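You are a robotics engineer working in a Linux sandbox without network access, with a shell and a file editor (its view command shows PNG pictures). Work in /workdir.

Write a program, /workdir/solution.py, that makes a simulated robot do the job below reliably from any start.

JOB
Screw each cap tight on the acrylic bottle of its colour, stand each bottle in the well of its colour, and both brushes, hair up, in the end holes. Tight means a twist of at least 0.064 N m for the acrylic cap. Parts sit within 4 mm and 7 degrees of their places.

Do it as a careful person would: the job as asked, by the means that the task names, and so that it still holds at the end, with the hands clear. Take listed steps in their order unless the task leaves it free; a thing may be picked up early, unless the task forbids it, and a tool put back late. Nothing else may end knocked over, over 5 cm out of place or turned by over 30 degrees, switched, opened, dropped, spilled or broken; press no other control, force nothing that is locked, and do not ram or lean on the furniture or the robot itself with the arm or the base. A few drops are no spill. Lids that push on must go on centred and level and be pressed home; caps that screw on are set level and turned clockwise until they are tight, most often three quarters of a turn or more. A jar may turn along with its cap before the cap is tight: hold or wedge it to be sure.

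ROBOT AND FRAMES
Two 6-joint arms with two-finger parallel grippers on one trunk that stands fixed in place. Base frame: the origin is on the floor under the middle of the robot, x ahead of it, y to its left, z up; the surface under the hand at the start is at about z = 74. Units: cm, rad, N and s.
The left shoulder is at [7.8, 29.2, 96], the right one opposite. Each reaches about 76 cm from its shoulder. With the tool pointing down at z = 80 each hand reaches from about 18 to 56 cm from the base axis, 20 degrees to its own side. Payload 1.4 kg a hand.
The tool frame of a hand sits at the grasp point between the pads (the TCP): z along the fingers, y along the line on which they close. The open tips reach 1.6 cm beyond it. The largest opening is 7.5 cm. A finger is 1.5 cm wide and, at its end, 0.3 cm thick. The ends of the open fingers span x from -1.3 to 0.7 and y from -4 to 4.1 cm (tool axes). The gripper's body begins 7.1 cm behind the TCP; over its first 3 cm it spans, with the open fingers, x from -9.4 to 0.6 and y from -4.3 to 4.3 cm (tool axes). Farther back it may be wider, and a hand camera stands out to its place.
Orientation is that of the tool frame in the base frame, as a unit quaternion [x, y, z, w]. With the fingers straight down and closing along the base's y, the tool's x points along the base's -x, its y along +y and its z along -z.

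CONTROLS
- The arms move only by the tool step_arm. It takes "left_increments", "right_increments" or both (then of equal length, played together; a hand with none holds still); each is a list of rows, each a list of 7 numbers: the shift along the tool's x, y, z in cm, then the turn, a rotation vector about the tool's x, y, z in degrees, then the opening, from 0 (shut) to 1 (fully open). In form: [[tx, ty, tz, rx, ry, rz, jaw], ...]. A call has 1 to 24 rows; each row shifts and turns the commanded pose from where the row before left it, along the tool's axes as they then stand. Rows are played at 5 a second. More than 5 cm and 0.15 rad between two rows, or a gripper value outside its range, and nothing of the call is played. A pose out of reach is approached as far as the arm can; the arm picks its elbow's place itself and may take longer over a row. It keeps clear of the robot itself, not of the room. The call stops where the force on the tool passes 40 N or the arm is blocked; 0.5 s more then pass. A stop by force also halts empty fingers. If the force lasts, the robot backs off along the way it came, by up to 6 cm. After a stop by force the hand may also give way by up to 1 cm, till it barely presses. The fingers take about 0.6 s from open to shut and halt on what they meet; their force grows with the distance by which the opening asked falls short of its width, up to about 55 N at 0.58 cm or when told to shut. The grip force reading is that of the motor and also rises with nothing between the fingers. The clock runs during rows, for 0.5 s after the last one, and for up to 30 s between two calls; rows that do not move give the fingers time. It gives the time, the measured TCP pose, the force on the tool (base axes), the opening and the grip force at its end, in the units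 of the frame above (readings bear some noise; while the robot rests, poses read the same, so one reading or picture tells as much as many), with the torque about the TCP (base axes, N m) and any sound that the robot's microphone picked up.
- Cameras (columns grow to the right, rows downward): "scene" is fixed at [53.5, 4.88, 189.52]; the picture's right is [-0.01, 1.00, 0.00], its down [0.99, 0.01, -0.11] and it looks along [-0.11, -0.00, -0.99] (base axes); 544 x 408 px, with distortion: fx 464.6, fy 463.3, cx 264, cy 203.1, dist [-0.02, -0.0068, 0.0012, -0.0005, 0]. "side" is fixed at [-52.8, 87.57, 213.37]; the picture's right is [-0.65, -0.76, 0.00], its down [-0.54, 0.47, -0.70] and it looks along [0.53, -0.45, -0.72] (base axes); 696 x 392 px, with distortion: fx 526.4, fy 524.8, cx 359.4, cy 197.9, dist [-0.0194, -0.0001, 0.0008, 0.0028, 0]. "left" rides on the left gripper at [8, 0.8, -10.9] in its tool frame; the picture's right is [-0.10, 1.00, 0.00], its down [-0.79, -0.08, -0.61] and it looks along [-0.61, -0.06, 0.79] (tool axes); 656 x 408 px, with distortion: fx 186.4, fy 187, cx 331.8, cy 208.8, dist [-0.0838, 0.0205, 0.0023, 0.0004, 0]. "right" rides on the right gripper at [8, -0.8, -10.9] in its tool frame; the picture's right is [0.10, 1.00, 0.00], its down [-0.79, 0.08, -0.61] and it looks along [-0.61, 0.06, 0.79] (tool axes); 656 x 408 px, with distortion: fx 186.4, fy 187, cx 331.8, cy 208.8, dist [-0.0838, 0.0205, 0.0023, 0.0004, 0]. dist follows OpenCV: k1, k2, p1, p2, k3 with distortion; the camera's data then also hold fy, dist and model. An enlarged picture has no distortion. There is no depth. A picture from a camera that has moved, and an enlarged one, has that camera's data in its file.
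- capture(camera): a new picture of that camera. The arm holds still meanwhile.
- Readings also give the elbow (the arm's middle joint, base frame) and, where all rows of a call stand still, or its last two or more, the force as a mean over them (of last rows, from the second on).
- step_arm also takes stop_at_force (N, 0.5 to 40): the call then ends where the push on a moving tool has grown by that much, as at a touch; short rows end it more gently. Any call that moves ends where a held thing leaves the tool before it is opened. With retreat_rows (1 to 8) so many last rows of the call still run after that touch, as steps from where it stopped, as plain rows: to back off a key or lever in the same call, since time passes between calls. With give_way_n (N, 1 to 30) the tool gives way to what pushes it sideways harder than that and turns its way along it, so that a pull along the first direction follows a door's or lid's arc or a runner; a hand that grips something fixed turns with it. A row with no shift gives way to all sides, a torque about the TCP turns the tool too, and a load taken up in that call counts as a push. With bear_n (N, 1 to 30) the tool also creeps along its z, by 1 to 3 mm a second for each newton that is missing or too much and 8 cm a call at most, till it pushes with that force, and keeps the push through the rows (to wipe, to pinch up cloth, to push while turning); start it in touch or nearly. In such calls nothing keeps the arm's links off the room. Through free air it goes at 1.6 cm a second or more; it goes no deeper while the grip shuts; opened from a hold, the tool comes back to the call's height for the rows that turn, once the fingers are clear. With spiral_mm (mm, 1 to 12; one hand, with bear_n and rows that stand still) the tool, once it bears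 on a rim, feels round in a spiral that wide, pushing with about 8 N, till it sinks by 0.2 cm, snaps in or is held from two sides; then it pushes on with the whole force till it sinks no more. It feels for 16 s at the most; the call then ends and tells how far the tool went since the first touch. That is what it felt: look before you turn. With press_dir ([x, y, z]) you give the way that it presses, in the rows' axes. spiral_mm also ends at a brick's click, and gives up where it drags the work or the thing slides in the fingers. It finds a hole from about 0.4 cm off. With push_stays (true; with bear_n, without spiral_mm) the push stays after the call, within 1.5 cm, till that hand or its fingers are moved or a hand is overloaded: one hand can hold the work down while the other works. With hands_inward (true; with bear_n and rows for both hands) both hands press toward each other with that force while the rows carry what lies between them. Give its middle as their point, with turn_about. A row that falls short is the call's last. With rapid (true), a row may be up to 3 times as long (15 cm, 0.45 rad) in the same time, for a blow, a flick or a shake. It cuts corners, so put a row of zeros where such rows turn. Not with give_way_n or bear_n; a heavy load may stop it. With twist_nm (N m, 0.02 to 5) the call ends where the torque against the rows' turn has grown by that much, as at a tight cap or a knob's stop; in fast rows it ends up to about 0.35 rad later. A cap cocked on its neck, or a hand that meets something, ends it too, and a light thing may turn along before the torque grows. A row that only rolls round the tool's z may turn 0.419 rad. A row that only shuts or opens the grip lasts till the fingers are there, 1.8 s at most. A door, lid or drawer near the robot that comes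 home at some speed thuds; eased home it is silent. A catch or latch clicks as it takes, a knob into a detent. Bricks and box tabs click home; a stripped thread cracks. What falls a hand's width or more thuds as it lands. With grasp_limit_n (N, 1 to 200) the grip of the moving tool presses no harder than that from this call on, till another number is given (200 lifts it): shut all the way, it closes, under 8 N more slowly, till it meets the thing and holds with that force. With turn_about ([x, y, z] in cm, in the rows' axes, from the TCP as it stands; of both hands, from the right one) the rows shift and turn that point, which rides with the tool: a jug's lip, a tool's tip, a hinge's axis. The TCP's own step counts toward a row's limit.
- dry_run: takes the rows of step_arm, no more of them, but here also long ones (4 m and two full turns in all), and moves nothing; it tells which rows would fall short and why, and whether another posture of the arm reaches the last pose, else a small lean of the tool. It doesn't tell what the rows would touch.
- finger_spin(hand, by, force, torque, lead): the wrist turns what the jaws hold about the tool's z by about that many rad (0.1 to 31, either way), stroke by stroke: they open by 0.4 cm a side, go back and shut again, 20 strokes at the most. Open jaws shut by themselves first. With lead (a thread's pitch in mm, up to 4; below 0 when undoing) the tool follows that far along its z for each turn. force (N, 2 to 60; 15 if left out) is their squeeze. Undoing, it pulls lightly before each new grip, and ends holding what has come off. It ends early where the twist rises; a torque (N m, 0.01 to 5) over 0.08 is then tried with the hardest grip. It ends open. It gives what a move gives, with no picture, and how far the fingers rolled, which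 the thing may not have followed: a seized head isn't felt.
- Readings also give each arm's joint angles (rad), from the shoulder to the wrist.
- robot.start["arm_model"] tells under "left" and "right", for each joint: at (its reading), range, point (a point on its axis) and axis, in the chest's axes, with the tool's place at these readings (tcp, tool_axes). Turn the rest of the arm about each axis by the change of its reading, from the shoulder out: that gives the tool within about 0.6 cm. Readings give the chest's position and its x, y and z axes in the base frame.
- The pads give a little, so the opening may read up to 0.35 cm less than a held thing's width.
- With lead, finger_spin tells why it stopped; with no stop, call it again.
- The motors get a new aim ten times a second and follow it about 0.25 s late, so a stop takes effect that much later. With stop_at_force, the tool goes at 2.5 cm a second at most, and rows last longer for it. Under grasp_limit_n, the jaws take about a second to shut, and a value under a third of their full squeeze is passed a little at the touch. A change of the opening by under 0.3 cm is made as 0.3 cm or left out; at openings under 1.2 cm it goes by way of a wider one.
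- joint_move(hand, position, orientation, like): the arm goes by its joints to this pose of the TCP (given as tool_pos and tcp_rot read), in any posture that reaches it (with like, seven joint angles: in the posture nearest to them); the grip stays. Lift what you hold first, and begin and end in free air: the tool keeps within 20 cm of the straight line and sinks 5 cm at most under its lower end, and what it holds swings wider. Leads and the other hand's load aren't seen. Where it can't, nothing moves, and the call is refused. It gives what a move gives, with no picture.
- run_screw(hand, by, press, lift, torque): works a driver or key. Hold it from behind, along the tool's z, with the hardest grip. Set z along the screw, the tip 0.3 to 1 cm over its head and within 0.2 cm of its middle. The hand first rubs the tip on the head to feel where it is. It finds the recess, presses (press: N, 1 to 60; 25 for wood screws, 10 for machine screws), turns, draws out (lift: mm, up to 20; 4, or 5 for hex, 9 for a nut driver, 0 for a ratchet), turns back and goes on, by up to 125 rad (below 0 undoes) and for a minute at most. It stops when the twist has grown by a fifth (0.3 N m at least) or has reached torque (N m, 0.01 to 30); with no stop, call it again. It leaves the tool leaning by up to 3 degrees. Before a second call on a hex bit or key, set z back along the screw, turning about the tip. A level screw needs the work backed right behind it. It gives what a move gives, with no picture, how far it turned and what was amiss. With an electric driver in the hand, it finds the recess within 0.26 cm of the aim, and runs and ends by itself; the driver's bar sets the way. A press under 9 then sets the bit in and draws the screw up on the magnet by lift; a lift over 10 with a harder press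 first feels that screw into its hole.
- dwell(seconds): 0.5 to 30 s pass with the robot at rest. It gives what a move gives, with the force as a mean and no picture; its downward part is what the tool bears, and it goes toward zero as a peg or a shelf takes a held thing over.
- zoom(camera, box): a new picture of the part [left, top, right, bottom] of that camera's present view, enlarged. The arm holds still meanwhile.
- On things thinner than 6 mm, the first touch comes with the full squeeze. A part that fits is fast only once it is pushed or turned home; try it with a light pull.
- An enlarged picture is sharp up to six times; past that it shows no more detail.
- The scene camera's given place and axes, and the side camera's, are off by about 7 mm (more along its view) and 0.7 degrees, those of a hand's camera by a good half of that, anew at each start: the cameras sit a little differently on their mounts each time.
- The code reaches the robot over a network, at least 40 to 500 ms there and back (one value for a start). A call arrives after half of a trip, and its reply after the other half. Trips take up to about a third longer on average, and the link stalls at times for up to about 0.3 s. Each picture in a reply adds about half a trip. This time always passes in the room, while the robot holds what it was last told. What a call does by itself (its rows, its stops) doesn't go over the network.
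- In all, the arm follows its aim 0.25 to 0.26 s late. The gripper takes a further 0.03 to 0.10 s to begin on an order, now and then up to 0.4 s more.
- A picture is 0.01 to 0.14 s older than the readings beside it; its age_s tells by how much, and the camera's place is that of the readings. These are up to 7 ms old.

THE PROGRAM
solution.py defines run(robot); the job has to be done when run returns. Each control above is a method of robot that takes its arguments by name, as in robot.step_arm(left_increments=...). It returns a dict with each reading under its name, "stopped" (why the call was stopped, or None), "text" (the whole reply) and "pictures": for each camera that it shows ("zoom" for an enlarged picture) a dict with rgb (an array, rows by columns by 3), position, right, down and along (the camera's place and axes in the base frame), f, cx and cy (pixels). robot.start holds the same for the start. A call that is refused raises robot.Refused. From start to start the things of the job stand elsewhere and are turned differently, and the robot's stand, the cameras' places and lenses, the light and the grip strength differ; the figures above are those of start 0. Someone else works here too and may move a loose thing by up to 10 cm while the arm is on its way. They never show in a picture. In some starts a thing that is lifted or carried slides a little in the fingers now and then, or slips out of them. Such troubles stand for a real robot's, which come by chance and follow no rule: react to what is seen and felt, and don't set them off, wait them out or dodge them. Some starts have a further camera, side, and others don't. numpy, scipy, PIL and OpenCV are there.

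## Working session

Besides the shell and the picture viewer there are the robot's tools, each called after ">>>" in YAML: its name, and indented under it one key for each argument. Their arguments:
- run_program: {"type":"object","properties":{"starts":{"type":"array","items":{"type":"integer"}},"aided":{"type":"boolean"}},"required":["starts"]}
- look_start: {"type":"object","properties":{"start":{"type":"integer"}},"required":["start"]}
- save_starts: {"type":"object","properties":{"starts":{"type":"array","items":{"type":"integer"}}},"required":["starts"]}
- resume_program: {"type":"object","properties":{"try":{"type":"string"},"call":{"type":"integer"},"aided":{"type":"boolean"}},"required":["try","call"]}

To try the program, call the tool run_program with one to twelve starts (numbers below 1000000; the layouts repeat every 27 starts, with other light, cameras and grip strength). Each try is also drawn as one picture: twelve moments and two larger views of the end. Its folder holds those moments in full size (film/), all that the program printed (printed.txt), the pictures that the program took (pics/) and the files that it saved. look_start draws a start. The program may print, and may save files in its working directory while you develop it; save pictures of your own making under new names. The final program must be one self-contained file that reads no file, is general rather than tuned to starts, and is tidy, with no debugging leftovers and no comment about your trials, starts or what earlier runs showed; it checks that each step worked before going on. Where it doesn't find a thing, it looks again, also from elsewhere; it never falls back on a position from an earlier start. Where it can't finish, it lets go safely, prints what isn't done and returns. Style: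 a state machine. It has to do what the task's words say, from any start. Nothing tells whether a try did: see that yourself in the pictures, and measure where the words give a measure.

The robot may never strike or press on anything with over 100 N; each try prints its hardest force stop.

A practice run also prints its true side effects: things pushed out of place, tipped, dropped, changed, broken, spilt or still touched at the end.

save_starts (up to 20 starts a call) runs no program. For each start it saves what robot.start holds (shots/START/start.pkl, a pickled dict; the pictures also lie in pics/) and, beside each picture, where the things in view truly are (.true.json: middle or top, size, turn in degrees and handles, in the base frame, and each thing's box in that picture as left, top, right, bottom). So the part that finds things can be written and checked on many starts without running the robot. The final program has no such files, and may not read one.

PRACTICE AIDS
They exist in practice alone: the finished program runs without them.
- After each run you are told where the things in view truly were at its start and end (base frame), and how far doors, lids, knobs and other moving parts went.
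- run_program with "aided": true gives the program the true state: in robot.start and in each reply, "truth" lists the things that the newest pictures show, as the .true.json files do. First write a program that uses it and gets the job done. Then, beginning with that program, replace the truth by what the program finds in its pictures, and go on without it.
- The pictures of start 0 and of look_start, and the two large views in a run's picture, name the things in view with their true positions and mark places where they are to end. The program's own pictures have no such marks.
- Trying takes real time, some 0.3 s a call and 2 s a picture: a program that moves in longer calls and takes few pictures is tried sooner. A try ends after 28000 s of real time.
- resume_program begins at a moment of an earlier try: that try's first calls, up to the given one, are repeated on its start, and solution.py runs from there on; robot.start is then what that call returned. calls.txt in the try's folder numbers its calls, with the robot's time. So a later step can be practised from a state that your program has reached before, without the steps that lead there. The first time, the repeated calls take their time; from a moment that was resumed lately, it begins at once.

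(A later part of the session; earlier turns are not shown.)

```bash
cd /workdir && cat parts/40_arm*
```

```text
# -------------------------------------------------------------------- arms

FULL_GAP = 7.5
WIDEST_TURN = 0.14                      # of one row
BLOCKING_FORCE = 24                     # N; more than the joints' friction explains
JOINT_FRICTION = np.array([0.002, 0.004, 0.002, 0.009, 0.008, 0.010])    # rad by which a joint trails its aim
JOINT_SLACK = np.array([0.001, 0.0015, 0.002, 0.003, 0.003, 0.005])      # rad that count as arrived
JOINT_STIFFNESS = np.array([320, 320, 320, 25, 25, 25]) * 100.0          # N cm / rad

# A finger in tool axes, level by level: z, its edge toward -x, its thickness.
FINGER = np.array([(1.6, -0.6, 0.3), (0.9, -1.2, 0.47), (0.1, -1.9, 0.66), (-0.9, -2.8, 0.9), (-2.2, -4.0, 1.5),
                   (-3.8, -5.5, 2.3), (-5.1, -9.6, 2.8)])
FINGER_FRONT = 0.65
FINGER_BALLS = np.array([(x, way * thick / 2, z - 0.3 * thick, thick / 2) for z, back, thick in FINGER
                         for x in np.linspace(back + thick / 2, FINGER_FRONT - thick / 2,
                                              int((FINGER_FRONT - back) / (0.5 + thick / 2)) + 2)
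                         for way in (-1, 1)])
HAND_BALLS = np.array([(x, y, -7.3, 1.8) for x in (-8.3, -5.7, -3.1, -0.5) for y in (-3.3, -1.1, 1.1, 3.3)]
                      + [(-4.4, 0, -10.5, 3.6), (-8.3, 0, -9.6, 2.2), (-4.4, 0, -13.5, 3.6), (-4.4, 0, -16.6, 4.6),
                         (0.5, 0, -12.3, 1.6), (3, 0, -12.3, 1.6), (5.5, 0, -12.3, 1.6), (8.7, 0, -11.8, 2.9)])


class Camera:
    """One of the robot's cameras. `pose_of` corrects the stated pose of its pictures."""

    def __init__(self, robot, name):
        self.robot, self.name = robot, name
        self.full = View(robot.start["pictures"][name])
        self.turn, self.shift = np.eye(3), np.zeros(3)

    def pose_of(self, view):
        return view.stated_place + self.shift, self.turn @ view.stated_axes

    def adopt(self, view):
        self.turn, self.shift = view.axes @ view.stated_axes.T, view.place - view.stated_place

    def look(self, points):
        """An enlarged picture that takes in the points."""
        self.full.place, self.full.axes = self.pose_of(self.full)
        size = self.full.size
        pixels = np.clip(self.full.project(points), 0, size)
        half = np.maximum(np.ptp(pixels, axis=0) / size, 1 / 6).max() * size / 2
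        middle = np.clip((pixels.min(0) + pixels.max(0)) / 2, half, size - half)
        box = [int(round(v)) for v in np.concatenate([middle - half, middle + half])]
        view = View(self.robot.zoom(camera=self.name, box=box)["pictures"]["zoom"])
        view.place, view.axes = self.pose_of(view)
        return view


class HandCamera(Camera):
    def __init__(self, robot, arm):
        super().__init__(robot, arm.name)
        self.arm = arm
        tcp, axes, _ = forward(arm.side, arm.q)
        self.mount_place, self.mount_axes = (self.full.place - tcp) @ axes, axes.T @ self.full.axes

    def joints_of(self, view):
        axes = view.stated_axes @ self.mount_axes.T
        return backward(self.arm.side, view.stated_place - axes @ self.mount_place, axes)

    def pose_at(self, q):
        tcp, axes = self.arm.pose(q)
        errors = self.arm.errors
        return (tcp + apply(axes, self.mount_place + errors[14:17]),
                axes @ from_vector(errors[11:14]) @ self.mount_axes)

    def pose_of(self, view):
        return self.pose_at(self.arm.q if view is self.full else self.joints_of(view))

    def look(self, points):
        """As for any camera, but with the arm at rest and the hand's own fingers masked."""
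        self.arm.rest()
        view = super().look(points)
        tcp, axes = self.arm.pose()
        view.hidden = np.zeros(view.rgb.shape[:2], np.uint8)
        finger = np.array([(x, self.arm.gap / 2 + y, z + 0.05) for z, back, thick in FINGER
                           for x in (back - 0.1, FINGER_FRONT + 0.1) for y in (-0.05, thick + 0.15)])
        palm = np.stack(grid([-9.6, 0.8], [-6, 6], [-5.6, -8]), 1)
        for part in (finger, finger * [1, -1, 1], palm):
            pixels = np.clip(view.project(tcp + part @ axes.T), -2e4, 2e4).astype(np.int32)
            cv2.fillConvexPoly(view.hidden, cv2.convexHull(pixels), 1)
        return view


class Arm:
    """One arm, with a model of how its true pose differs from its readings."""

    # joint zeros, shift and tilt of the arm's foot, turn and shift of the hand camera, play of the wrist's joints
    USUAL_ERRORS = np.append(np.zeros(17), [0.004, 0.003])
    ERROR_SPREAD = np.repeat([0.02, 0.04, 1.5, 0.012, 0.004, 0.35, 0.0015], [3, 3, 3, 2, 3, 3, 2])
    VIEW_NOISE = np.diag(np.repeat([0.0018, 0.045], 3) ** 2)

    def __init__(self, robot, name):
        self.robot, self.name, self.side = robot, name, 1 if name == "left" else -1
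        self.errors = self.USUAL_ERRORS
        self.shift = np.zeros(3)        # how far the tool truly is from its reading when it is low and near the robot
        self.stations = []              # joint readings, each with the camera's true pose and its covariance
        self.read(robot.start)
        self.aim, self.opening = self.q, min(self.gap, FULL_GAP)
        self.load = None                # what the hand holds, in tool axes
        self.moving, self.parked = False, False
        self.fell_short = False         # the robot has cut the last move short to keep clear of itself
        self.camera = HandCamera(robot, self)

    def read(self, reply):
        axes = Rotation.from_quat(reply[self.name + "_tcp_rot"]).as_matrix()
        self.q = backward(self.side, np.array(reply[self.name + "_tool_pos"]), axes)
        if np.isnan(self.q).any():
            self.q = np.delete(reply[self.name + "_joint angles"], 2)
        self.gap, self.force = reply[self.name + "_finger_gap"], np.array(reply[self.name + "_ft_force"])
        return reply

    def foot(self):
        return arm_root(self.side), from_vector(np.append(self.errors[9:11], 0)), self.errors[6:9]

    def offsets(self, q):
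        """True joint angles less their readings. The hand's weight takes up the play of the wrist."""
        pitch, swing, roll = q[..., 1] + q[..., 2] + q[..., 3] - np.pi, q[..., 4] - np.pi / 2, q[..., 5]
        below = WRIST_LINK + 5 * np.cos(swing) - 1.5 * np.sin(swing) * np.sin(roll)
        levers = np.stack([-below * np.sin(pitch) - 1.5 * np.cos(roll) * np.cos(pitch),
                           -np.cos(pitch) * (5 * np.sin(swing) + 1.5 * np.sin(roll) * np.cos(swing))], -1)
        return self.errors[:6] + self.errors[17:] * np.tanh(levers) @ np.eye(6)[3:5]

    def pose(self, q=None):
        """The true TCP and tool axes at joint readings."""
        q = self.q if q is None else q
        tcp, axes, _ = forward(self.side, q + self.offsets(q))
        root, tilt, shift = self.foot()
        return (tcp - root) @ tilt.T + root + shift, tilt @ axes

    def joints(self, tcp, axes):
        """The joint readings at which the tool truly has a pose."""
        root, tilt, shift = self.foot()
        q = backward(self.side, (tcp - shift - root) @ tilt + root, tilt.T @ axes)
        return q - self.offsets(q - self.errors[:6])

    def balls(self, q, gap, load=None):
        """Centres and radii of balls that cover the hand, its load and the forearm."""
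        fingers = FINGER_BALLS + np.sign(FINGER_BALLS) * [0, gap / 2, 0, 0]
        parts = np.vstack([fingers, HAND_BALLS] + ([] if load is None else [np.column_stack(load.balls())]))
        tcp, axes = self.pose(q)
        _, elbow, pitch, _ = (joint[..., None, :] for joint in forward(self.side, q)[2])
        forearm = pitch + np.linspace(0, 1, 6)[:, None] * (elbow - pitch)
        return (np.concatenate([tcp[..., None, :] + parts[:, :3] @ inverse(axes), forearm], -2),
                np.append(parts[:, 3], np.full(6, 5.0)))

    def carried(self):
        return self.load.carried(*self.pose())

    def load_solids(self, margin=0.0):
        return [] if self.load is None else self.carried().solids(margin)

    def note(self, view):
        """Keep the true camera pose of a view, along with the first and the latest others."""
        station = self.camera.joints_of(view), view.place, view.axes, view.covariance
        self.stations = self.stations[:8] + self.stations[8:][-15:] + [station]

    def calibrate(self):
        """Fit the error model to the noted camera poses; gives the misfit, 1 being usual."""
        q, places, axes, covariances = (np.array(part) for part in zip(*self.stations))
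        weights = np.linalg.inv(np.linalg.cholesky(covariances + self.VIEW_NOISE))

        def misfit(errors):
            self.errors = errors
            place, turned = self.camera.pose_at(q)
            misses = np.column_stack([to_vector(turned @ inverse(axes)), place - places])
            return np.append(apply(weights, misses), (errors - self.USUAL_ERRORS) / self.ERROR_SPREAD)

        result = least_squares(misfit, self.errors, x_scale=self.ERROR_SPREAD, loss="soft_l1", f_scale=2.5)
        self.errors, near = result.x, backward(self.side, np.array([25.0, 15 * self.side, 80]), TOOL_DOWN)
        self.shift = self.pose(near)[0] - forward(self.side, near)[0]
        return np.sqrt(np.mean(result.fun[:6 * len(q)] ** 2))

    def anchor(self):
        """Set the commanded pose, which steps are counted from, to where the arm is."""
        self.aim = np.clip(self.q, JOINT_LOW + 0.01, JOINT_HIGH - 0.01)
        tcp, axes, _ = forward(self.side, self.aim)
        with suppress(self.robot.Refused):
            self.read(self.robot.joint_move(
                hand=self.name, position=tcp.tolist(), orientation=Rotation.from_matrix(axes).as_quat().tolist(),
                like=np.insert(self.aim, 2, 0).tolist()))

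    def rest(self):
        if self.moving:
            self.read(self.robot.dwell(seconds=0.5))
        self.moving = False

    def send(self, aims, **options):
        """Play one row for each of at most 24 joint aims. Gives the reason if the call ended early."""
        tcp, axes, _ = forward(self.side, np.vstack([self.aim, aims]))
        back = inverse(axes[:-1])
        rows = np.column_stack([apply(back, np.diff(tcp, axis=0)), np.degrees(to_vector(back @ axes[1:])),
                                np.full(len(aims), self.opening / FULL_GAP)])
        reply = self.read(self.robot.step_arm(**{self.name + "_increments": rows.tolist()}, **options))
        self.moving, self.parked = np.abs(rows[-2:, :6]).max() > 0, False
        short = next((key for key in reply if "out of reach" in key), None)
        stopped, self.fell_short = reply["stopped"] or short, bool(short)
        self.aim = self.q if stopped else aims[-1]
        return stopped

    def aims_along(self, path, stride, turn, push):
        """Aims for a path of joint angles, set ahead by the joints' friction and by their give under a push."""
        path = np.vstack([self.q, path])
        tcp, axes, _ = forward(self.side, path)
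        stretch = 1 / np.sin(np.clip(path[:, 2] - ELBOW_STRAIGHT, 0.2, np.pi / 2))     # a straight elbow is slow
        cost = np.max([norm(np.diff(tcp, axis=0)) / stride, norm(to_vector(inverse(axes[:-1]) @ axes[1:])) / turn,
                       np.abs(np.diff(stretch)) / 0.13], axis=0)
        progress = np.concatenate([[0], np.cumsum(cost + 1e-6)])
        stations = np.linspace(0, progress[-1], int(progress[-1]) + 2)
        points = np.stack([np.interp(stations, progress, column) for column in path.T], 1)
        lead, aims = np.clip(self.aim - self.q, -JOINT_FRICTION, JOINT_FRICTION), [self.aim]
        for before, point in zip(points, points[1:]):
            keen = np.minimum(np.abs(point - before) / (0.5 * JOINT_SLACK), 1)
            lead = lead + keen * (JOINT_FRICTION * np.sign(point - before) - lead)
            aim = point + lead + self.give(point, push)
            old, new = forward(self.side, np.array([aims[-1], aim]))[1]
            aims.extend(np.linspace(aims[-1], aim, int(norm(to_vector(old.T @ new)) / WIDEST_TURN) + 2)[1:])
        return np.array(aims[1:])

    def give(self, q, push):
        """How far the joints yield when the TCP pushes straight down with a force."""
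        heights = forward(self.side, q + np.vstack([np.zeros(6), 1e-5 * np.eye(6)]))[0][:, 2]
        return -push * (heights[1:] - heights[0]) / 1e-5 / JOINT_STIFFNESS

    def follow(self, path, stride=3.0, push=0.0):
        aims = self.aims_along(path, stride, min(0.11, 0.06 * stride), push)
        aims = np.vstack([aims, np.tile(aims[-1], (2, 1))])
        for part in np.array_split(aims, (len(aims) - 1) // 24 + 1):
            stopped = self.send(part)
            if stopped:
                raise Trouble(f"the {self.name} arm was stopped: {stopped}")

    def glide(self, tcp, axes, stride=1.0, push=0.0):
        """Move straight to a pose; gives its joint angles."""
        first, turned = self.pose()
        parts = np.linspace(0, 1, 9)[1:, None]
        path = self.joints(first + parts * (tcp - first), from_vector(parts * to_vector(axes @ turned.T)) @ turned)
        if joint_room(path).min() < 0:
            raise Trouble(f"the {self.name} arm can't reach that far")
        self.follow(path, stride, push)
        return path[-1]

    def settle(self, q, tolerance, point, tries=8):
        """Nudge the aim until a point of the tool rests where the joint angles q put it; gives the miss."""
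        for attempt in range(tries):
            if self.miss(q, point) < tolerance * (1 + attempt / tries):
                break
            error = np.clip(q - self.q, -0.03, 0.03)
            way = np.sign(error)
            slack = np.maximum(0.7 * JOINT_FRICTION - (self.aim - self.q) * way, 0) * way
            aim = self.aim + np.where(np.abs(error) > JOINT_SLACK, 0.7 * error + slack, 0)
            if norm(self.force) > BLOCKING_FORCE or self.send(np.tile(aim, (3, 1))):
                break
        return self.miss(q, point)

    def miss(self, q, point):
        tcp, axes = self.pose(np.array([self.q, q]))
        shift = np.diff(tcp + apply(axes, point), axis=0)[0]
        return norm(shift * [1, 1, 0.5]) + max(0, 5 * norm(to_vector(axes[0] @ axes[1].T)) - 0.07)

    def grip(self, opening, force=None, width=None):
        """Move the fingers to an opening, or shut them on a thing of a width; late ones get a second wait."""
        self.opening = float(np.clip(opening, 0, FULL_GAP))
        for _ in range(2):
            self.send(np.tile(self.aim, (2, 1)), **({} if force is None else {"grasp_limit_n": force}))
            if abs(self.gap - (width or self.opening)) < 0.3:
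                break
```

```bash
cd /workdir && tail -130 runs/039_start493/calls.txt | awk '{printf "%s %s %s | ", $1,$2,$4}'; echo; ls runs/039_start493/pics | tail -60
```

```text
1305 2236.7 zoom | 1306 2240.7 step_arm | 1307 2244.2 step_arm | 1308 2244.3 zoom | 1309 2247.0 step_arm | 1310 2247.1 zoom | 1311 2252.5 step_arm | 1312 2253.3 joint_move | 1313 2257.6 step_arm | 1314 2257.8 zoom | 1315 2260.5 step_arm | 1316 2260.8 zoom | 1317 2263.7 step_arm | 1318 2264.0 zoom | 1319 2266.6 step_arm | 1320 2266.8 zoom | 1321 2275.8 step_arm | 1322 2276.7 joint_move | 1323 2281.0 step_arm | 1324 2281.1 zoom | 1325 2285.7 step_arm | 1326 2286.6 joint_move | 1327 2290.8 step_arm | 1328 2291.0 zoom | 1329 2295.6 step_arm | 1330 2296.4 joint_move | 1331 2301.7 step_arm | 1332 2301.9 zoom | 1333 2309.2 step_arm | 1334 2309.4 zoom | 1335 2309.8 zoom | 1336 2310.1 zoom | 1337 2310.6 zoom | 1338 2310.8 zoom | 1339 2311.1 zoom | 1340 2311.3 zoom | 1341 2311.6 zoom | 1342 2311.8 zoom | 1343 2312.1 zoom | 1344 2312.3 zoom | 1345 2314.3 joint_move | 1346 2317.6 step_arm | 1347 2317.8 zoom | 1348 2320.6 step_arm | 1349 2320.8 zoom | 1350 2323.6 step_arm | 1351 2323.8 zoom | 1352 2326.7 step_arm | 1353 2326.8 zoom | 1354 2331.0 step_arm | 1355 2334.9 step_arm | 1356 2335.0 zoom | 1357 2337.6 step_arm | 1358 2337.8 zoom | 1359 2342.4 step_arm | 1360 2346.4 step_arm | 1361 2350.5 step_arm | 1362 2351.4 joint_move | 1363 2355.5 step_arm | 1364 2355.7 zoom | 1365 2358.8 step_arm | 1366 2359.0 zoom | 1367 2362.0 step_arm | 1368 2362.2 zoom | 1369 2365.1 step_arm | 1370 2365.3 zoom | 1371 2374.7 step_arm | 1372 2375.5 joint_move | 1373 2379.8 step_arm | 1374 2380.0 zoom | 1375 2384.6 step_arm | 1376 2385.5 joint_move | 1377 2390.0 step_arm | 1378 2390.2 zoom | 1379 2395.0 step_arm | 1380 2395.9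 joint_move | 1381 2401.2 step_arm | 1382 2401.3 zoom | 1383 2408.8 step_arm | 1384 2408.9 zoom | 1385 2409.3 zoom | 1386 2409.7 zoom | 1387 2410.2 zoom | 1388 2410.4 zoom | 1389 2410.7 zoom | 1390 2410.9 zoom | 1391 2411.2 zoom | 1392 2411.5 zoom | 1393 2411.7 zoom | 1394 2412.0 zoom | 1395 2414.1 joint_move | 1396 2417.2 step_arm | 1397 2417.3 zoom | 1398 2420.0 step_arm | 1399 2420.2 zoom | 1400 2423.2 step_arm | 1401 2423.4 zoom | 1402 2425.9 step_arm | 1403 2426.1 zoom | 1404 2431.6 step_arm | 1405 2431.8 zoom | 1406 2434.7 step_arm | 1407 2434.9 zoom | 1408 2439.2 step_arm | 1409 2443.3 step_arm | 1410 2447.3 step_arm | 1411 2448.2 joint_move | 1412 2452.1 step_arm | 1413 2452.3 zoom | 1414 2454.8 step_arm | 1415 2454.9 zoom | 1416 2458.2 step_arm | 1417 2458.4 zoom | 1418 2461.5 step_arm | 1419 2461.6 zoom | 1420 2470.8 step_arm | 1421 2471.7 joint_move | 1422 2475.7 step_arm | 1423 2475.9 zoom | 1424 2480.2 step_arm | 1425 2481.1 joint_move | 1426 2485.9 step_arm | 1427 2486.0 zoom | 1428 2491.0 step_arm | 1429 2491.9 joint_move | 1430 2496.4 step_arm | 1431 2500.7 step_arm | 1432 2500.9 zoom | 1433 2503.7 joint_move | 1434 2509.1 step_arm | 
843_zoom.json
843_zoom.png
852_zoom.json
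852_zoom.png
853_zoom.json
853_zoom.png
856_zoom.json
856_zoom.png
859_zoom.json
859_zoom.png
863_zoom.json
863_zoom.png
864_zoom.json
864_zoom.png
866_zoom.json
866_zoom.png
867_zoom.json
867_zoom.png
872_zoom.json
872_zoom.png
874_zoom.json
874_zoom.png
877_zoom.json
877_zoom.png
883_zoom.json
883_zoom.png
884_zoom.json
884_zoom.png
886_zoom.json
886_zoom.png
887_zoom.json
887_zoom.png
901_zoom.json
901_zoom.png
902_zoom.json
902_zoom.png
908_zoom.json
908_zoom.png
910_zoom.json
910_zoom.png
913_zoom.json
913_zoom.png
923_zoom.json
923_zoom.png
934_zoom.json
934_zoom.png
945_zoom.json
945_zoom.png
954_zoom.json
954_zoom.png
963_zoom.json
963_zoom.png
972_zoom.json
972_zoom.png
981_zoom.json
981_zoom.png
989_zoom.json
989_zoom.png
999_zoom.json
999_zoom.png
```

```bash
cd /workdir && for s in 483 490 493; do echo == $s; awk '{n[NR]=$4; t[NR]=$2} END{for(i=2;i<NR;i++) if(n[i]=="joint_move" && (n[i+1]=="joint_move"||n[i+2]=="joint_move")) printf "%d(%.0f) ", i,t[i]; print ""}' runs/039_start$s/calls.txt; done; cat dev/pics.py; cat dev/go.sh dev/build.sh; ls dev
```

```text
== 483
791(1497) 792(1498) 793(1499) 
== 490
164(290) 165(291) 166(292) 
== 493

import sys,glob,re,cv2,numpy as np
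# pics.py run first last [cols] : tile the pictures whose file numbers lie in a range
run,a,b=sys.argv[1],int(sys.argv[2]),int(sys.argv[3]); cols=int(sys.argv[4]) if len(sys.argv)>4 else 4
fs=sorted([f for f in glob.glob('/workdir/runs/%s/pics/*.png'%run) if a<=int(f.split('/')[-1].split('_')[0])<=b],key=lambda f:int(f.split('/')[-1].split('_')[0]))
W=1500//cols; H=int(W*408/656); out=np.zeros((H*((len(fs)-1)//cols+1),W*cols,3),np.uint8)
for i,f in enumerate(fs):
    im=cv2.resize(cv2.imread(f),(W,H),interpolation=cv2.INTER_AREA); cv2.putText(im,f.split('/')[-1][:-4],(3,14),0,0.5,(0,255,255),1)
    out[i//cols*H:i//cols*H+H,i%cols*W:i%cols*W+W]=im
cv2.imwrite('/workdir/view/a.png',out); print(len(fs))
#!/bin/bash
# go.sh "python config line(s)": build with harness; e.g. go.sh "RESUME=('019_start2',80); MODES={None:'0b'}"
cd /workdir; python3 - "$1" <<'Q'
import sys
open('dev/trace_cfg.py','w').write(open('dev/trace.py').read().replace('#CONFIG',sys.argv[1]))
Q
dev/build.sh dev/harness.py dev/trace_cfg.py
#!/bin/bash
# build.sh [extra files]: parts + extras -> solution.py ; parts -> dev/lib.py
cd /workdir
python3 - "$@" <<'P'
import sys,glob
src='\n\n\n'.join(open(f).read().strip('\n') for f in sorted(glob.glob('parts/*.py')))+'\n'
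open('dev/lib.py','w').write(src)
open('solution.py','w').write(src+''.join('\n\n'+open(f).read() for f in sys.argv[1:]))
P
python3 -m py_compile solution.py
base.py
build.sh
cal0.pkl
ck_s0cal.pkl
ck_s6above.pkl
ck_s6cal.pkl
close0.pkl
close20.pkl
ed.py
exp1.py
exp10.py
exp11.py
exp12.py
exp13.py
exp2.py
exp3.py
exp4.py
exp5.py
exp6.py
exp7.py
exp8.py
exp9.py
fit0.py
fit1.py
fit2.py
go.sh
grid.py
harness.py
ld.py
lg.sh
lib.py
mk_close.py
mk_close2.py
mk_poses.py
mont.py
pics.py
plan_all.sh
poses.pkl
sm.sh
survey0.pkl
survey11.pkl
survey16.pkl
survey2.pkl
survey24.pkl
survey26.pkl
survey28.pkl
survey4.pkl
survey6.pkl
survey8.pkl
t_arm.py
t_b.py
t_b2.py
t_b303.py
t_b336.py
t_bar.py
t_behind.py
t_bias.py
t_cal.py
t_chroma.py
t_dbg.py
t_drift.py
t_dropped_brush.py
t_ends.py
t_find.py
t_fitv.py
t_flip.py
t_k.py
t_label.py
t_label2.py
t_label3.py
t_leaf.py
t_leaf0.py
t_load.py
t_lock.py
t_loop.py
t_model.py
t_model2.py
t_plan.py
t_prof.py
t_rec.py
t_refit.py
t_refit2.py
t_res.py
t_resurvey.py
t_route.py
t_sends.py
t_show.py
t_sink.py
t_stand.py
t_turn.py
t_upside.py
tile.py
trace.py
trace_cfg.py
truth.py
zt.py
```

```bash
cd /workdir && cat parts/85_eyes* && cat dev/harness.py
```

```text
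# ----------------------------------------------------------------- looking

STAND_COUNT = 130                       # edge points that make a view of the whole stand trustworthy


class Surveyor:
    """Moves the hands through free air, and uses the cameras to keep the scene up to date."""

    def __init__(self, robot):
        self.arms = [Arm(robot, name) for name in ("left", "right")]
        self.scene, self.overhead = Scene(self.arms), Camera(robot, "scene")
        self.rng = np.random.default_rng(0)

    def other(self, arm):
        return self.arms[arm is self.arms[0]]

    def travel(self, arm, goals, stride=3.0):
        """Go to the first of some sets of joint angles to which there is a way."""
        for goal in np.atleast_2d(goals)[:8]:
            path = route(self.scene, arm, goal)
            if path is not None:
                return arm.follow(path, stride)
        raise Trouble(f"no free way for the {arm.name} arm")

    def park(self, arm):
        if not arm.parked:
            self.travel(arm, PARKED)
            arm.parked = True

    def park_both(self):
        for arm in sorted(self.arms, key=lambda arm: -arm.side * arm.pose()[0][1]):
            self.park(arm)

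    def move(self, arm, goals, stride=3.0):
        """Travel with the other hand out of the way."""
        self.park(self.other(arm))
        if arm.parked:
            arm.anchor()                # a stop of the other arm resets this one's commanded pose, too
        self.travel(arm, goals, stride)

    def look_at(self, points, distances, earlier):
        """A picture of the points by the nearer hand, from another side than earlier ones; None if out of reach."""
        target = points.mean(0)
        arm = min(self.arms, key=lambda arm: norm(target - arm_root(arm.side)))
        q, eyes = viewpoints(self.scene, arm, target, distances, 0.55, self.rng)
        if not len(q):
            return None
        rays = unit(eyes - target)
        others = [unit(view.place - target) for view in earlier if view.shows(view.project(target))]
        novelty = np.min([np.full(len(q), 0.7)] + [angle_between(rays, other) for other in others], axis=0)
        self.move(arm, q[np.argsort(0.12 * norm(q - arm.q) - 0.6 * rays[:, 2] - novelty)])
        return self.look_from(arm, points)

    def look_from(self, arm, points):
        """A picture by a hand's camera, whose pose is corrected by the landmarks in it."""
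        view = arm.camera.look(points)
        if locate_camera(self.scene, view, (0.012, 0.35), self.rng):
            arm.note(view)
        return view

    def look_down(self, points):
        """A picture by the overhead camera, with the arms masked."""
        view = self.overhead.look(points)
        for arm in self.arms:
            joints = np.vstack([*forward(arm.side, arm.q)[2], arm.camera.pose_at(arm.q)[0]])
            view.hide(np.vstack([np.linspace(a, b, 9) for a, b in zip(joints, joints[1:])]), 6.5)
        return view

    def watch(self, arm, points):
        """A picture of the points by the other, parked hand, with the working arm masked."""
        view = self.other(arm).camera.look(points)
        centres, radii = arm.balls(arm.q, arm.gap)
        view.hide(centres, radii + 0.2)
        return view

    def stands_in_view(self, look):
        """Poses at which pictures show the stand, each with its picture."""
        for candidate in stand_candidates(look(np.stack(grid([20, 70], [-45, 45], BOARD_Z), 1))):
            view = look(candidate.corners(3))
            stand = fit_stand(candidate, view, [], 0.8, self.rng)
            if stand:
                yield stand, view

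    def find_stand(self):
        """Look for the stand on its board from above and, failing that, with each hand."""
        scene = self.scene
        for arm in [None] + self.arms:
            if arm:
                self.move(arm, backward(arm.side, np.array([30, 12 * arm.side, 112]), tool_axes(-0.3 * arm.side, 0.8)))
            for scene.stand, view in self.stands_in_view(arm.camera.look if arm else self.look_down):
                scene.lay_board()
                if locate_camera(scene, view, (0.012, 0.7), self.rng) > STAND_COUNT:
                    if not arm:
                        self.overhead.adopt(view)
                    return
            scene.stand = scene.board = None
        raise Trouble("the stand is not to be found")

    def follow_stand(self):
        """Find the stand anew if it has been moved on its board."""
        view = self.look_down(self.scene.stand.corners(3))
        if not fit_stand(self.scene.stand, view, self.scene.clutter(), 0.3, self.rng):
            self.scene.stand = next(self.stands_in_view(self.look_down), [self.scene.stand])[0]

    def find_leaflet(self):
        """Measure where the leaflet stands, which opens the rest of the space behind the board to the hands."""
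        scene = self.scene
        self.park_both()
        view = self.look_down(scene.on_board([-5, BOARD_HALF[0] + 18], [-42, 42], TABLE_Z))
        locate_camera(scene, view, (0.002, 0.15), self.rng)
        scene.leaflet = fit_leaflet(scene, view)

    def calibrate(self, arm):
        """Learn an arm's errors from pictures of the stand in many postures; gives the pictures."""
        stand, postures, views = self.scene.stand, [], []
        arm.errors, arm.stations = arm.USUAL_ERRORS, []
        for _ in range(16):
            target = stand.at([0, self.rng.uniform(-4, 4), DECK_HEIGHT])
            q, eyes = viewpoints(self.scene, arm, target, (21, 30), 0.6, self.rng)
            q = q[stand.local(eyes)[:, 0] < 4]
            if not len(q):
                continue
            apart = norm((q[:, None] - postures) * [2, 1, 1, 1, 1.5, 0.7]).min(1) if postures else -norm(q - q.mean(0))
            self.move(arm, q[np.argsort(-apart)])
            postures.append(arm.q)
            view = arm.camera.look(stand.corners(4 if len(views) < 2 else 2))
            if locate_camera(self.scene, view, (0.015, 0.4) if views else (0.05, 1.5), self.rng) > STAND_COUNT:
                views.append(view)
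                arm.note(view)
                if arm.calibrate() < 2.5 and len(views) >= 8:
                    return views
        raise Trouble(f"the {arm.name} hand's camera doesn't make out the stand")

    def sweep(self):
        """Pictures of the board and the table round it, from above and by both hands."""
        scene, views = self.scene, []
        self.park_both()
        self.follow_stand()
        for arm in self.arms:
            self.look_from(arm, scene.stand.corners(2))
        tiles = [self.look_down(scene.on_board([x - 14, x + 14], [y - 16, y + 16], BOARD_Z))
                 for x, y in zip(*grid([-10, 10], [-42, -14, 14, 42]))]
        for view in tiles:
            locate_camera(scene, view, (0.002, 0.15), self.rng)
        for y, x in zip(*grid([-42, -21, 0, 21, 42], [-9, 9])):
            view = self.look_at(scene.on_board([x - 13, x + 13], [y - 13, y + 13], BOARD_Z + 2), (26, 33), views)
            views += [view] if view else []
        return tiles + views

    def survey(self, views=()):
        """Check all known things and look for the others; where a spot stays unclear, from nearer by."""
        scene, views = self.scene, list(views) + self.sweep()
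        for arm in self.arms:
            arm.calibrate()
        review(scene, views, self.rng)
        scene.lost = []
        for spot in search(scene, views, self.rng, any(thing.failures for thing in scene.things()))[:6]:
            if scene.missing() and scene.room_at(spot) > 1.5:
                near = []
                for _ in range(3):
                    near += filter(None, [self.look_at(cube(spot, 7), (20, 26), near)])
                search(scene, near, self.rng, True)
        if scene.missing():
            search(scene, views, self.rng, True)
        if any(scene.is_behind_board(thing) for thing in scene.things()):
            self.find_leaflet()
import pickle, time, traceback
np.set_printoptions(precision=2,suppress=True,linewidth=200)
_S1,_S2=SCREWING[1:3]
LOGF=open('log.txt','w')
def P(*a): print(*a,file=LOGF,flush=True)
class Counting:
    """robot wrapper that counts calls (for resume_program) """
    def __init__(s,robot,n=0): s.__dict__.update(r=robot,n=n,start=robot.start,Refused=robot.Refused,last=robot.start,t=robot.start['t'],truth=[])
    def __getattr__(s,k):
        f=getattr(s.r,k)
        def g(**kw):
            s.last=f(**kw); s.n+=1; s.t=s.last.get('t',s.t)
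            if s.last.get('pictures') and s.last.get('truth') is not None: s.truth=s.last['truth']
            if s.last.get('stopped'): P('   [call %d %s stopped: %s]'%(s.n,k,s.last['stopped']))
            odd={k:v for k,v in s.last.items() if not k.startswith(('left_','right_','chest')) and 'joints allow' not in k and k not in ('stopped','text','t','pictures','truth')}
            if odd and k!='zoom': P('   [call %d %s]'%(s.n,str(odd)[:300]))
            return s.last
        return g
def dump(path,robot,obj):
    class Pk(pickle.Pickler):
        def persistent_id(s,o):
            if o is robot: return 'robot'
            if isinstance(o,type) and globals().get(o.__name__) is o: return 'cls:'+o.__name__
            if isinstance(o,State): return 'state:'+o.name
            if isinstance(o,Shape): return next(('cls:'+k for k in ('CAP','BOTTLE','CAPPED','LOOSE','BRUSH','_S1','_S2') if globals()[k] is o),None)
        def reducer_override(s,o):
            if isinstance(o,View):
                return (object.__new__,(View,),{k:(None if k=='hidden' else v) for k,v in o.__dict__.items() if k not in ('edge_field','tint','softened','rgb')})
            return NotImplemented
    with open(path,'wb') as f: Pk(f).dump(obj)
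def load_state(path,robot):
    class Up(pickle.Unpickler):
        def persistent_load(s,p): return robot if p=='robot' else State[p[6:]] if p[:6]=='state:' else globals()[p[4:]]
    return Up(open(path,'rb')).load()
```

```bash
cd /workdir && cat dev/trace.py; sed -n 770,815p runs/039_start483/calls.txt | awk '{printf "%s %s %s | ", $1,$2,$4}'; echo; ls runs/039_start483/pics | sed 's/_.*//' | sort -un | awk '$1>740 && $1<840' | tr '\n' ' '; echo;  sed -n 145,185p runs/039_start490/calls.txt | awk '{printf "%s %s %s | ", $1,$2,$4}'; echo; ls runs/039_start490/pics | sed 's/_.*//' | sort -un | awk '$1>120 && $1<200' | tr '\n' ' '
```

```text
RESUME=None
PUT=()
MODES={}
#CONFIG
_T0=time.process_time(); REC=[]
def _truth_of(thing,scene):
    """nearest true thing of that kind, in my frame"""
    R=_R[0]; st=[t for t in R.truth if t['name']=='paint stand']
    if st: _R[1]=Stand(*st[0]['centre'][:2],np.radians(st[0]['yaw']+90))
    if _R[1] is None or scene.stand is None: return None
    name={'cap':'acrylic cap','bottle':'acrylic bottle','brush':'shader brush'}[thing.shape.name]
    ref=thing.at(4.4) if name=='acrylic bottle' else thing.middle
    C=[(scene.stand.at(_R[1].local(np.array(t['centre']))),t) for t in R.truth if t['name']==name]
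    if not C: return None
    c,t=min(C,key=lambda x:norm(x[0]-ref)); return ref-c,t
def _err(thing,scene):
    x=_truth_of(thing,scene)
    return '' if x is None else 'err %s tilt %.1f/%s'%(x[0],np.degrees(thing.tilt()),x[1]['tilt'])
def _near(name,p):
    C=[t for t in _R[0].truth if t['name']==name]
    if not C or _R[1] is None: return None
    p=_R[1].at(_J[0].scene.stand.local(p)); t=min(C,key=lambda t:norm(t['centre']-p)); return t['centre'],t['yaw'],t['tilt']
_R=[None,None]; _J=[None]
def wrap(cls,name,before=None,after=None):
    f=getattr(cls,name) if isinstance(cls,type) else globals()[name]
    def g(*a,**k):
        if before: before(*a,**k)
        r=f(*a,**k)
        if after: after(r,*a,**k)
        return r
    if isinstance(cls,type): setattr(cls,name,g)
    else: globals()[name]=g
def slim(v):
    w=object.__new__(View); w.__dict__.update({k:x for k,x in v.__dict__.items() if k not in('rgb','hidden','edge_field','tint','softened')}); return w
def _look(view,cam,points):
    view.call=_R[0].n
    if isinstance(cam,HandCamera): view.hand=(cam.arm.pose(),cam.arm.gap)
wrap(Camera,'look',after=_look)
_deep=[0]
def _fit(r,thing,views,solids,spread,rng=None,side=None,slack=0.001):
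    if _J[0].state.name not in('SURVEY','VERIFY'):
        REC.append(dict(thing=replace(thing),views=[slim(v) for v in views],solids=solids,spread=spread,side=side,slack=slack,out=r.thing,share=r.fit.share(),truth=_truth_of(r.thing,_J[0].scene)))
        if np.min(slack)<.01: P('      fit #%d %s L%.2f sp %.2f share %.2f n %s paint %.2f d %s %s'%(views[0].call,thing.shape.name,thing.shape.length,spread[1],r.fit.share(),'+'.join('%d/%d'%x for x in zip(r.fit.matched,r.fit.shown)),r.painted,r.thing.middle-thing.middle,_err(r.thing,_J[0].scene)))
        elif r.is_absent(): P('      ABSENT #%d %s share %.2f n %d paint %.2f'%(views[0].call,thing,r.fit.share(),r.fit.count(),r.painted))
wrap(None,'fit_thing',after=_fit)
wrap(None,'fit_stand',after=lambda r,stand,view,*a: P('      stand #%d'%view.call,r and (r.origin-stand.origin,round(np.degrees(r.yaw-stand.yaw),2))))
wrap(Arm,'settle',after=lambda r,a,q,tol,pt: P('      settle %.2f/%.2f n%d'%(a.miss(q,pt),tol,_R[0].n)))
wrap(Arm,'calibrate',after=lambda r,a: len(a.stations)>=8 and P('   cal',a.name,len(a.stations),'%.2f'%r,np.degrees(a.errors[:6]),a.errors[6:9],np.degrees(a.errors[9:14]),a.errors[14:17]))
SENDS=[]
def _send(r,a,aims,**o):
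    import sys
    names=[]; f=sys._getframe()
    while f:
        if f.f_code.co_name not in('g','_send','run','<module>','_run_code'): names.append(f.f_code.co_name)
        f=f.f_back
    SENDS.append(dict(n=_R[0].n,t=_R[0].t,side=a.side,aims=np.array(aims),q=a.q,force=a.force,moment=_R[0].last[a.name+'_moment'],gap=a.gap,where=names[:5],stopped=r,errors=a.errors))
wrap(Arm,'send',after=_send)
def _glide(r,a,tcp,axes,stride=1.0,push=0.0):
    if stride==0.4: P('      down push %d: off %s F %s'%(push,a.pose()[0]-tcp,a.force))
wrap(Arm,'glide',after=_glide)
wrap(Worker,'close_on',after=lambda r,w,a,tcp,axes,th,width: P('      closed gap %.2f off %s'%(a.gap,a.pose()[0]-tcp)))
wrap(Worker,'inspect_load',after=lambda r,w,a,v: P('    load',a.load.middle,a.load.axis,'slid',r and round(r,2)))
wrap(Worker,'stroke',after=lambda r,w,a,tcp,arc,push,tw: P('    stroke %.0f of %d stopped %s'%(np.degrees(r[0]),10*len(arc)-10,r[1]),_near('acrylic cap',tcp),_near('acrylic bottle',tcp)))
wrap(Worker,'tighten',after=lambda r,w,b,a,arc: P('    stroke 0 of 0 stopped End',_near('acrylic cap',b.at(8.8)),_near('acrylic bottle',b.middle)))
wrap(Worker,'hanging',after=lambda r,w,a,b: P('    hangs',bool(r),r and (r.middle,r.axis),_near('acrylic bottle',b.middle)))
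def _placed(r,w,arm,thing,goals,onto=None):
    t=onto or thing
    P('    placed',t,t.at(0),'home' if w.scene.is_home(t) else '',_near({'cap':'acrylic cap','bottle':'acrylic bottle','brush':'shader brush'}[thing.shape.name],t.middle),onto and _near('acrylic bottle',t.middle))
wrap(Worker,'place',after=_placed)
def _survey(r,job):
    for t in job.scene.things(): P('     ',t,t.shape.length,'MISSING' if t.middle is None else (t.middle,_err(t,job.scene)))
wrap(Job,'survey',after=_survey)
def _desc(t):
    tcp,ax=t.arm.pose(t.pick)
    return '%s %s cost %.2f lean %.0f held %.0f from %s -> %s %s%s'%(t.thing,t.arm.name,t.cost,np.degrees(np.arccos(-ax[2,2])),np.degrees(np.arctan2(t.held.axis[0],-t.held.axis[2])),t.thing.middle,t.goal.at(0),'LYING' if t.goal.tilt()>1 else '','ONTO' if t.onto else '')
def _state(name):
    f=getattr(Job,name)
    def g(job):
        R=_R[0]
        if name in('choose','survey') and job.scene.hues is not None: dump('ck_%d.pkl'%R.n,R,job)
        P('%s call %d t %.0f cpu %.0f'%(name.upper(),R.n,R.t,time.process_time()-_T0),_desc(job.transfer) if name=='pick' else job.subject if name=='tighten' else '')
        try: return f(job)
        except Exception as e:
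            P('  !!! %r'%e, '' if isinstance(e,Trouble) else traceback.format_exc()); raise
    setattr(Job,name,g)
for _n in 'start survey choose pick place tighten recover verify finish'.split(): _state(_n)
import os
START=int(os.getcwd().split('start')[-1].split('_')[0])
def _limit(job):
    m=MODES.get(START,MODES.get(None))
    if m is None or job.scene.hues is None: return
    sc=job.scene
    for t in sc.bottles+sc.caps+sc.brushes:
        want=('b' in m) if t.shape is BRUSH else str(t.paint) in m
        if not want: t.failures=99
    if all(sc.is_home(t) or t.failures>=MOST_FAILURES for t in sc.bottles+sc.brushes):
        if '+' in m:
            MODES[START]=None
            for t in sc.bottles+sc.caps+sc.brushes: t.failures%=99
        else: job.searches=9
wrap(Job,'choose',before=_limit)
_choose=Job.choose; _goal=[]
def _put(job):
    sc=job.scene
    if START not in PUT or _goal==[None]: return _choose(job)
    if not _goal:
        job.worker.find_leaflet(); rng=np.random.default_rng(START); P('LEAFLET',sc.leaflet and sc.leaflet.centre-sc.leaflet.axes@[40,0,14])
        for k in range(200):
            p=sc.on_board(16.5+rng.uniform(1.8,8.5),rng.uniform(-34,34),TABLE_Z)[0]
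            if not 1.8<sc.leaflet.distance(p)<(4.5 if START%2 else 9) or min(s.distance(p+UP) for s in sc.clutter())<2.5: continue
            cap=min([c for c in sc.caps if not c.is_askew()],key=lambda c:norm(c.middle-p)+50*(c.middle[1]*p[1]<0))
            if next_transfer(sc,cap,p,cap.put(p)): _goal.extend([cap,p]); MODES[START]=str(cap.paint); P('PUT',cap,p,'leaflet at %.1f'%(sc.leaflet.distance(p)+.6)); break
    cap,p=_goal
    if norm(cap.at(0)-p)<1.2:
        _goal[:]=[None]; job.worker.park_both(); sc.lose(cap); sc.leaflet=None; cap.failures+=1; job.searches=0; P('FORGOTTEN'); return State.SURVEY
    job.transfer=next_transfer(sc,cap,p,cap.put(p)); job.subject,job.origin=cap,replace(cap)
    return State.PICK
Job.choose=_put
wrap(Surveyor,'find_leaflet',after=lambda r,w: P('  leaflet',w.scene.leaflet and w.scene.leaflet.centre-w.scene.leaflet.axes@[40,0,14]))
def run(robot):
    R=_R[0]=Counting(robot,RESUME[1] if RESUME else 0)
    _J[0]=load_state('/workdir/runs/%s/ck_%d.pkl'%RESUME,R) if RESUME else Job(R)
    if RESUME:
        _J[0].early_views=[]
        for a,vs in getattr(_J[0].worker,'located',{}).items():
            a.stations=[]
            for v in vs: a.note(v)
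    try: _J[0].run()
    finally:
        dump('rec.pkl',R,REC); dump('sends.pkl',R,SENDS); print('calls',R.n,'t',R.t,'cpu %.0f'%(time.process_time()-_T0),'MB',__import__('resource').getrusage(0).ru_maxrss//1024)
770 1451.3 step_arm | 771 1453.6 step_arm | 772 1454.6 joint_move | 773 1456.0 step_arm | 774 1458.0 step_arm | 775 1458.4 zoom | 776 1458.8 zoom | 777 1474.0 step_arm | 778 1475.0 joint_move | 779 1478.6 step_arm | 780 1478.9 zoom | 781 1480.7 step_arm | 782 1482.3 step_arm | 783 1482.6 zoom | 784 1485.0 step_arm | 785 1486.5 step_arm | 786 1488.3 step_arm | 787 1491.9 step_arm | 788 1492.2 zoom | 789 1492.8 zoom | 790 1495.9 step_arm | 791 1496.9 joint_move | 792 1498.1 joint_move | 793 1499.3 joint_move | 794 1500.5 joint_move | 795 1502.5 step_arm | 796 1505.6 step_arm | 797 1507.0 step_arm | 798 1509.0 step_arm | 799 1513.5 step_arm | 800 1513.8 zoom | 801 1514.3 zoom | 802 1515.0 zoom | 803 1515.7 zoom | 804 1516.1 zoom | 805 1516.5 zoom | 806 1517.0 zoom | 807 1517.5 zoom | 808 1517.9 zoom | 809 1518.3 zoom | 810 1518.8 zoom | 811 1520.9 joint_move | 812 1524.3 step_arm | 813 1524.6 zoom | 814 1527.4 step_arm | 815 1527.7 zoom | 
757 758 763 765 768 779 788 797 807 815 823 833 834 838 
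145 258.7 zoom | 146 260.7 step_arm | 147 262.2 step_arm | 148 263.5 step_arm | 149 265.3 step_arm | 150 265.5 zoom | 151 271.2 step_arm | 152 271.4 zoom | 153 273.1 step_arm | 154 274.6 step_arm | 155 274.8 zoom | 156 277.2 step_arm | 157 278.4 step_arm | 158 279.7 step_arm | 159 281.4 step_arm | 160 286.1 step_arm | 161 286.2 zoom | 162 286.6 zoom | 163 289.5 step_arm | 164 290.4 joint_move | 165 291.4 joint_move | 166 292.4 joint_move | 167 293.4 joint_move | 168 295.5 step_arm | 169 298.4 step_arm | 170 299.6 step_arm | 171 301.5 step_arm | 172 305.4 step_arm | 173 305.5 zoom | 174 305.9 zoom | 175 306.2 zoom | 176 306.6 zoom | 177 306.9 zoom | 178 307.1 zoom | 179 307.4 zoom | 180 307.6 zoom | 181 307.9 zoom | 182 308.1 zoom | 183 308.4 zoom | 184 309.9 joint_move | 185 313.4 step_arm | 
121 122 128 130 134 139 140 142 143 147 148 172 173 178 181 184 191 192 
```

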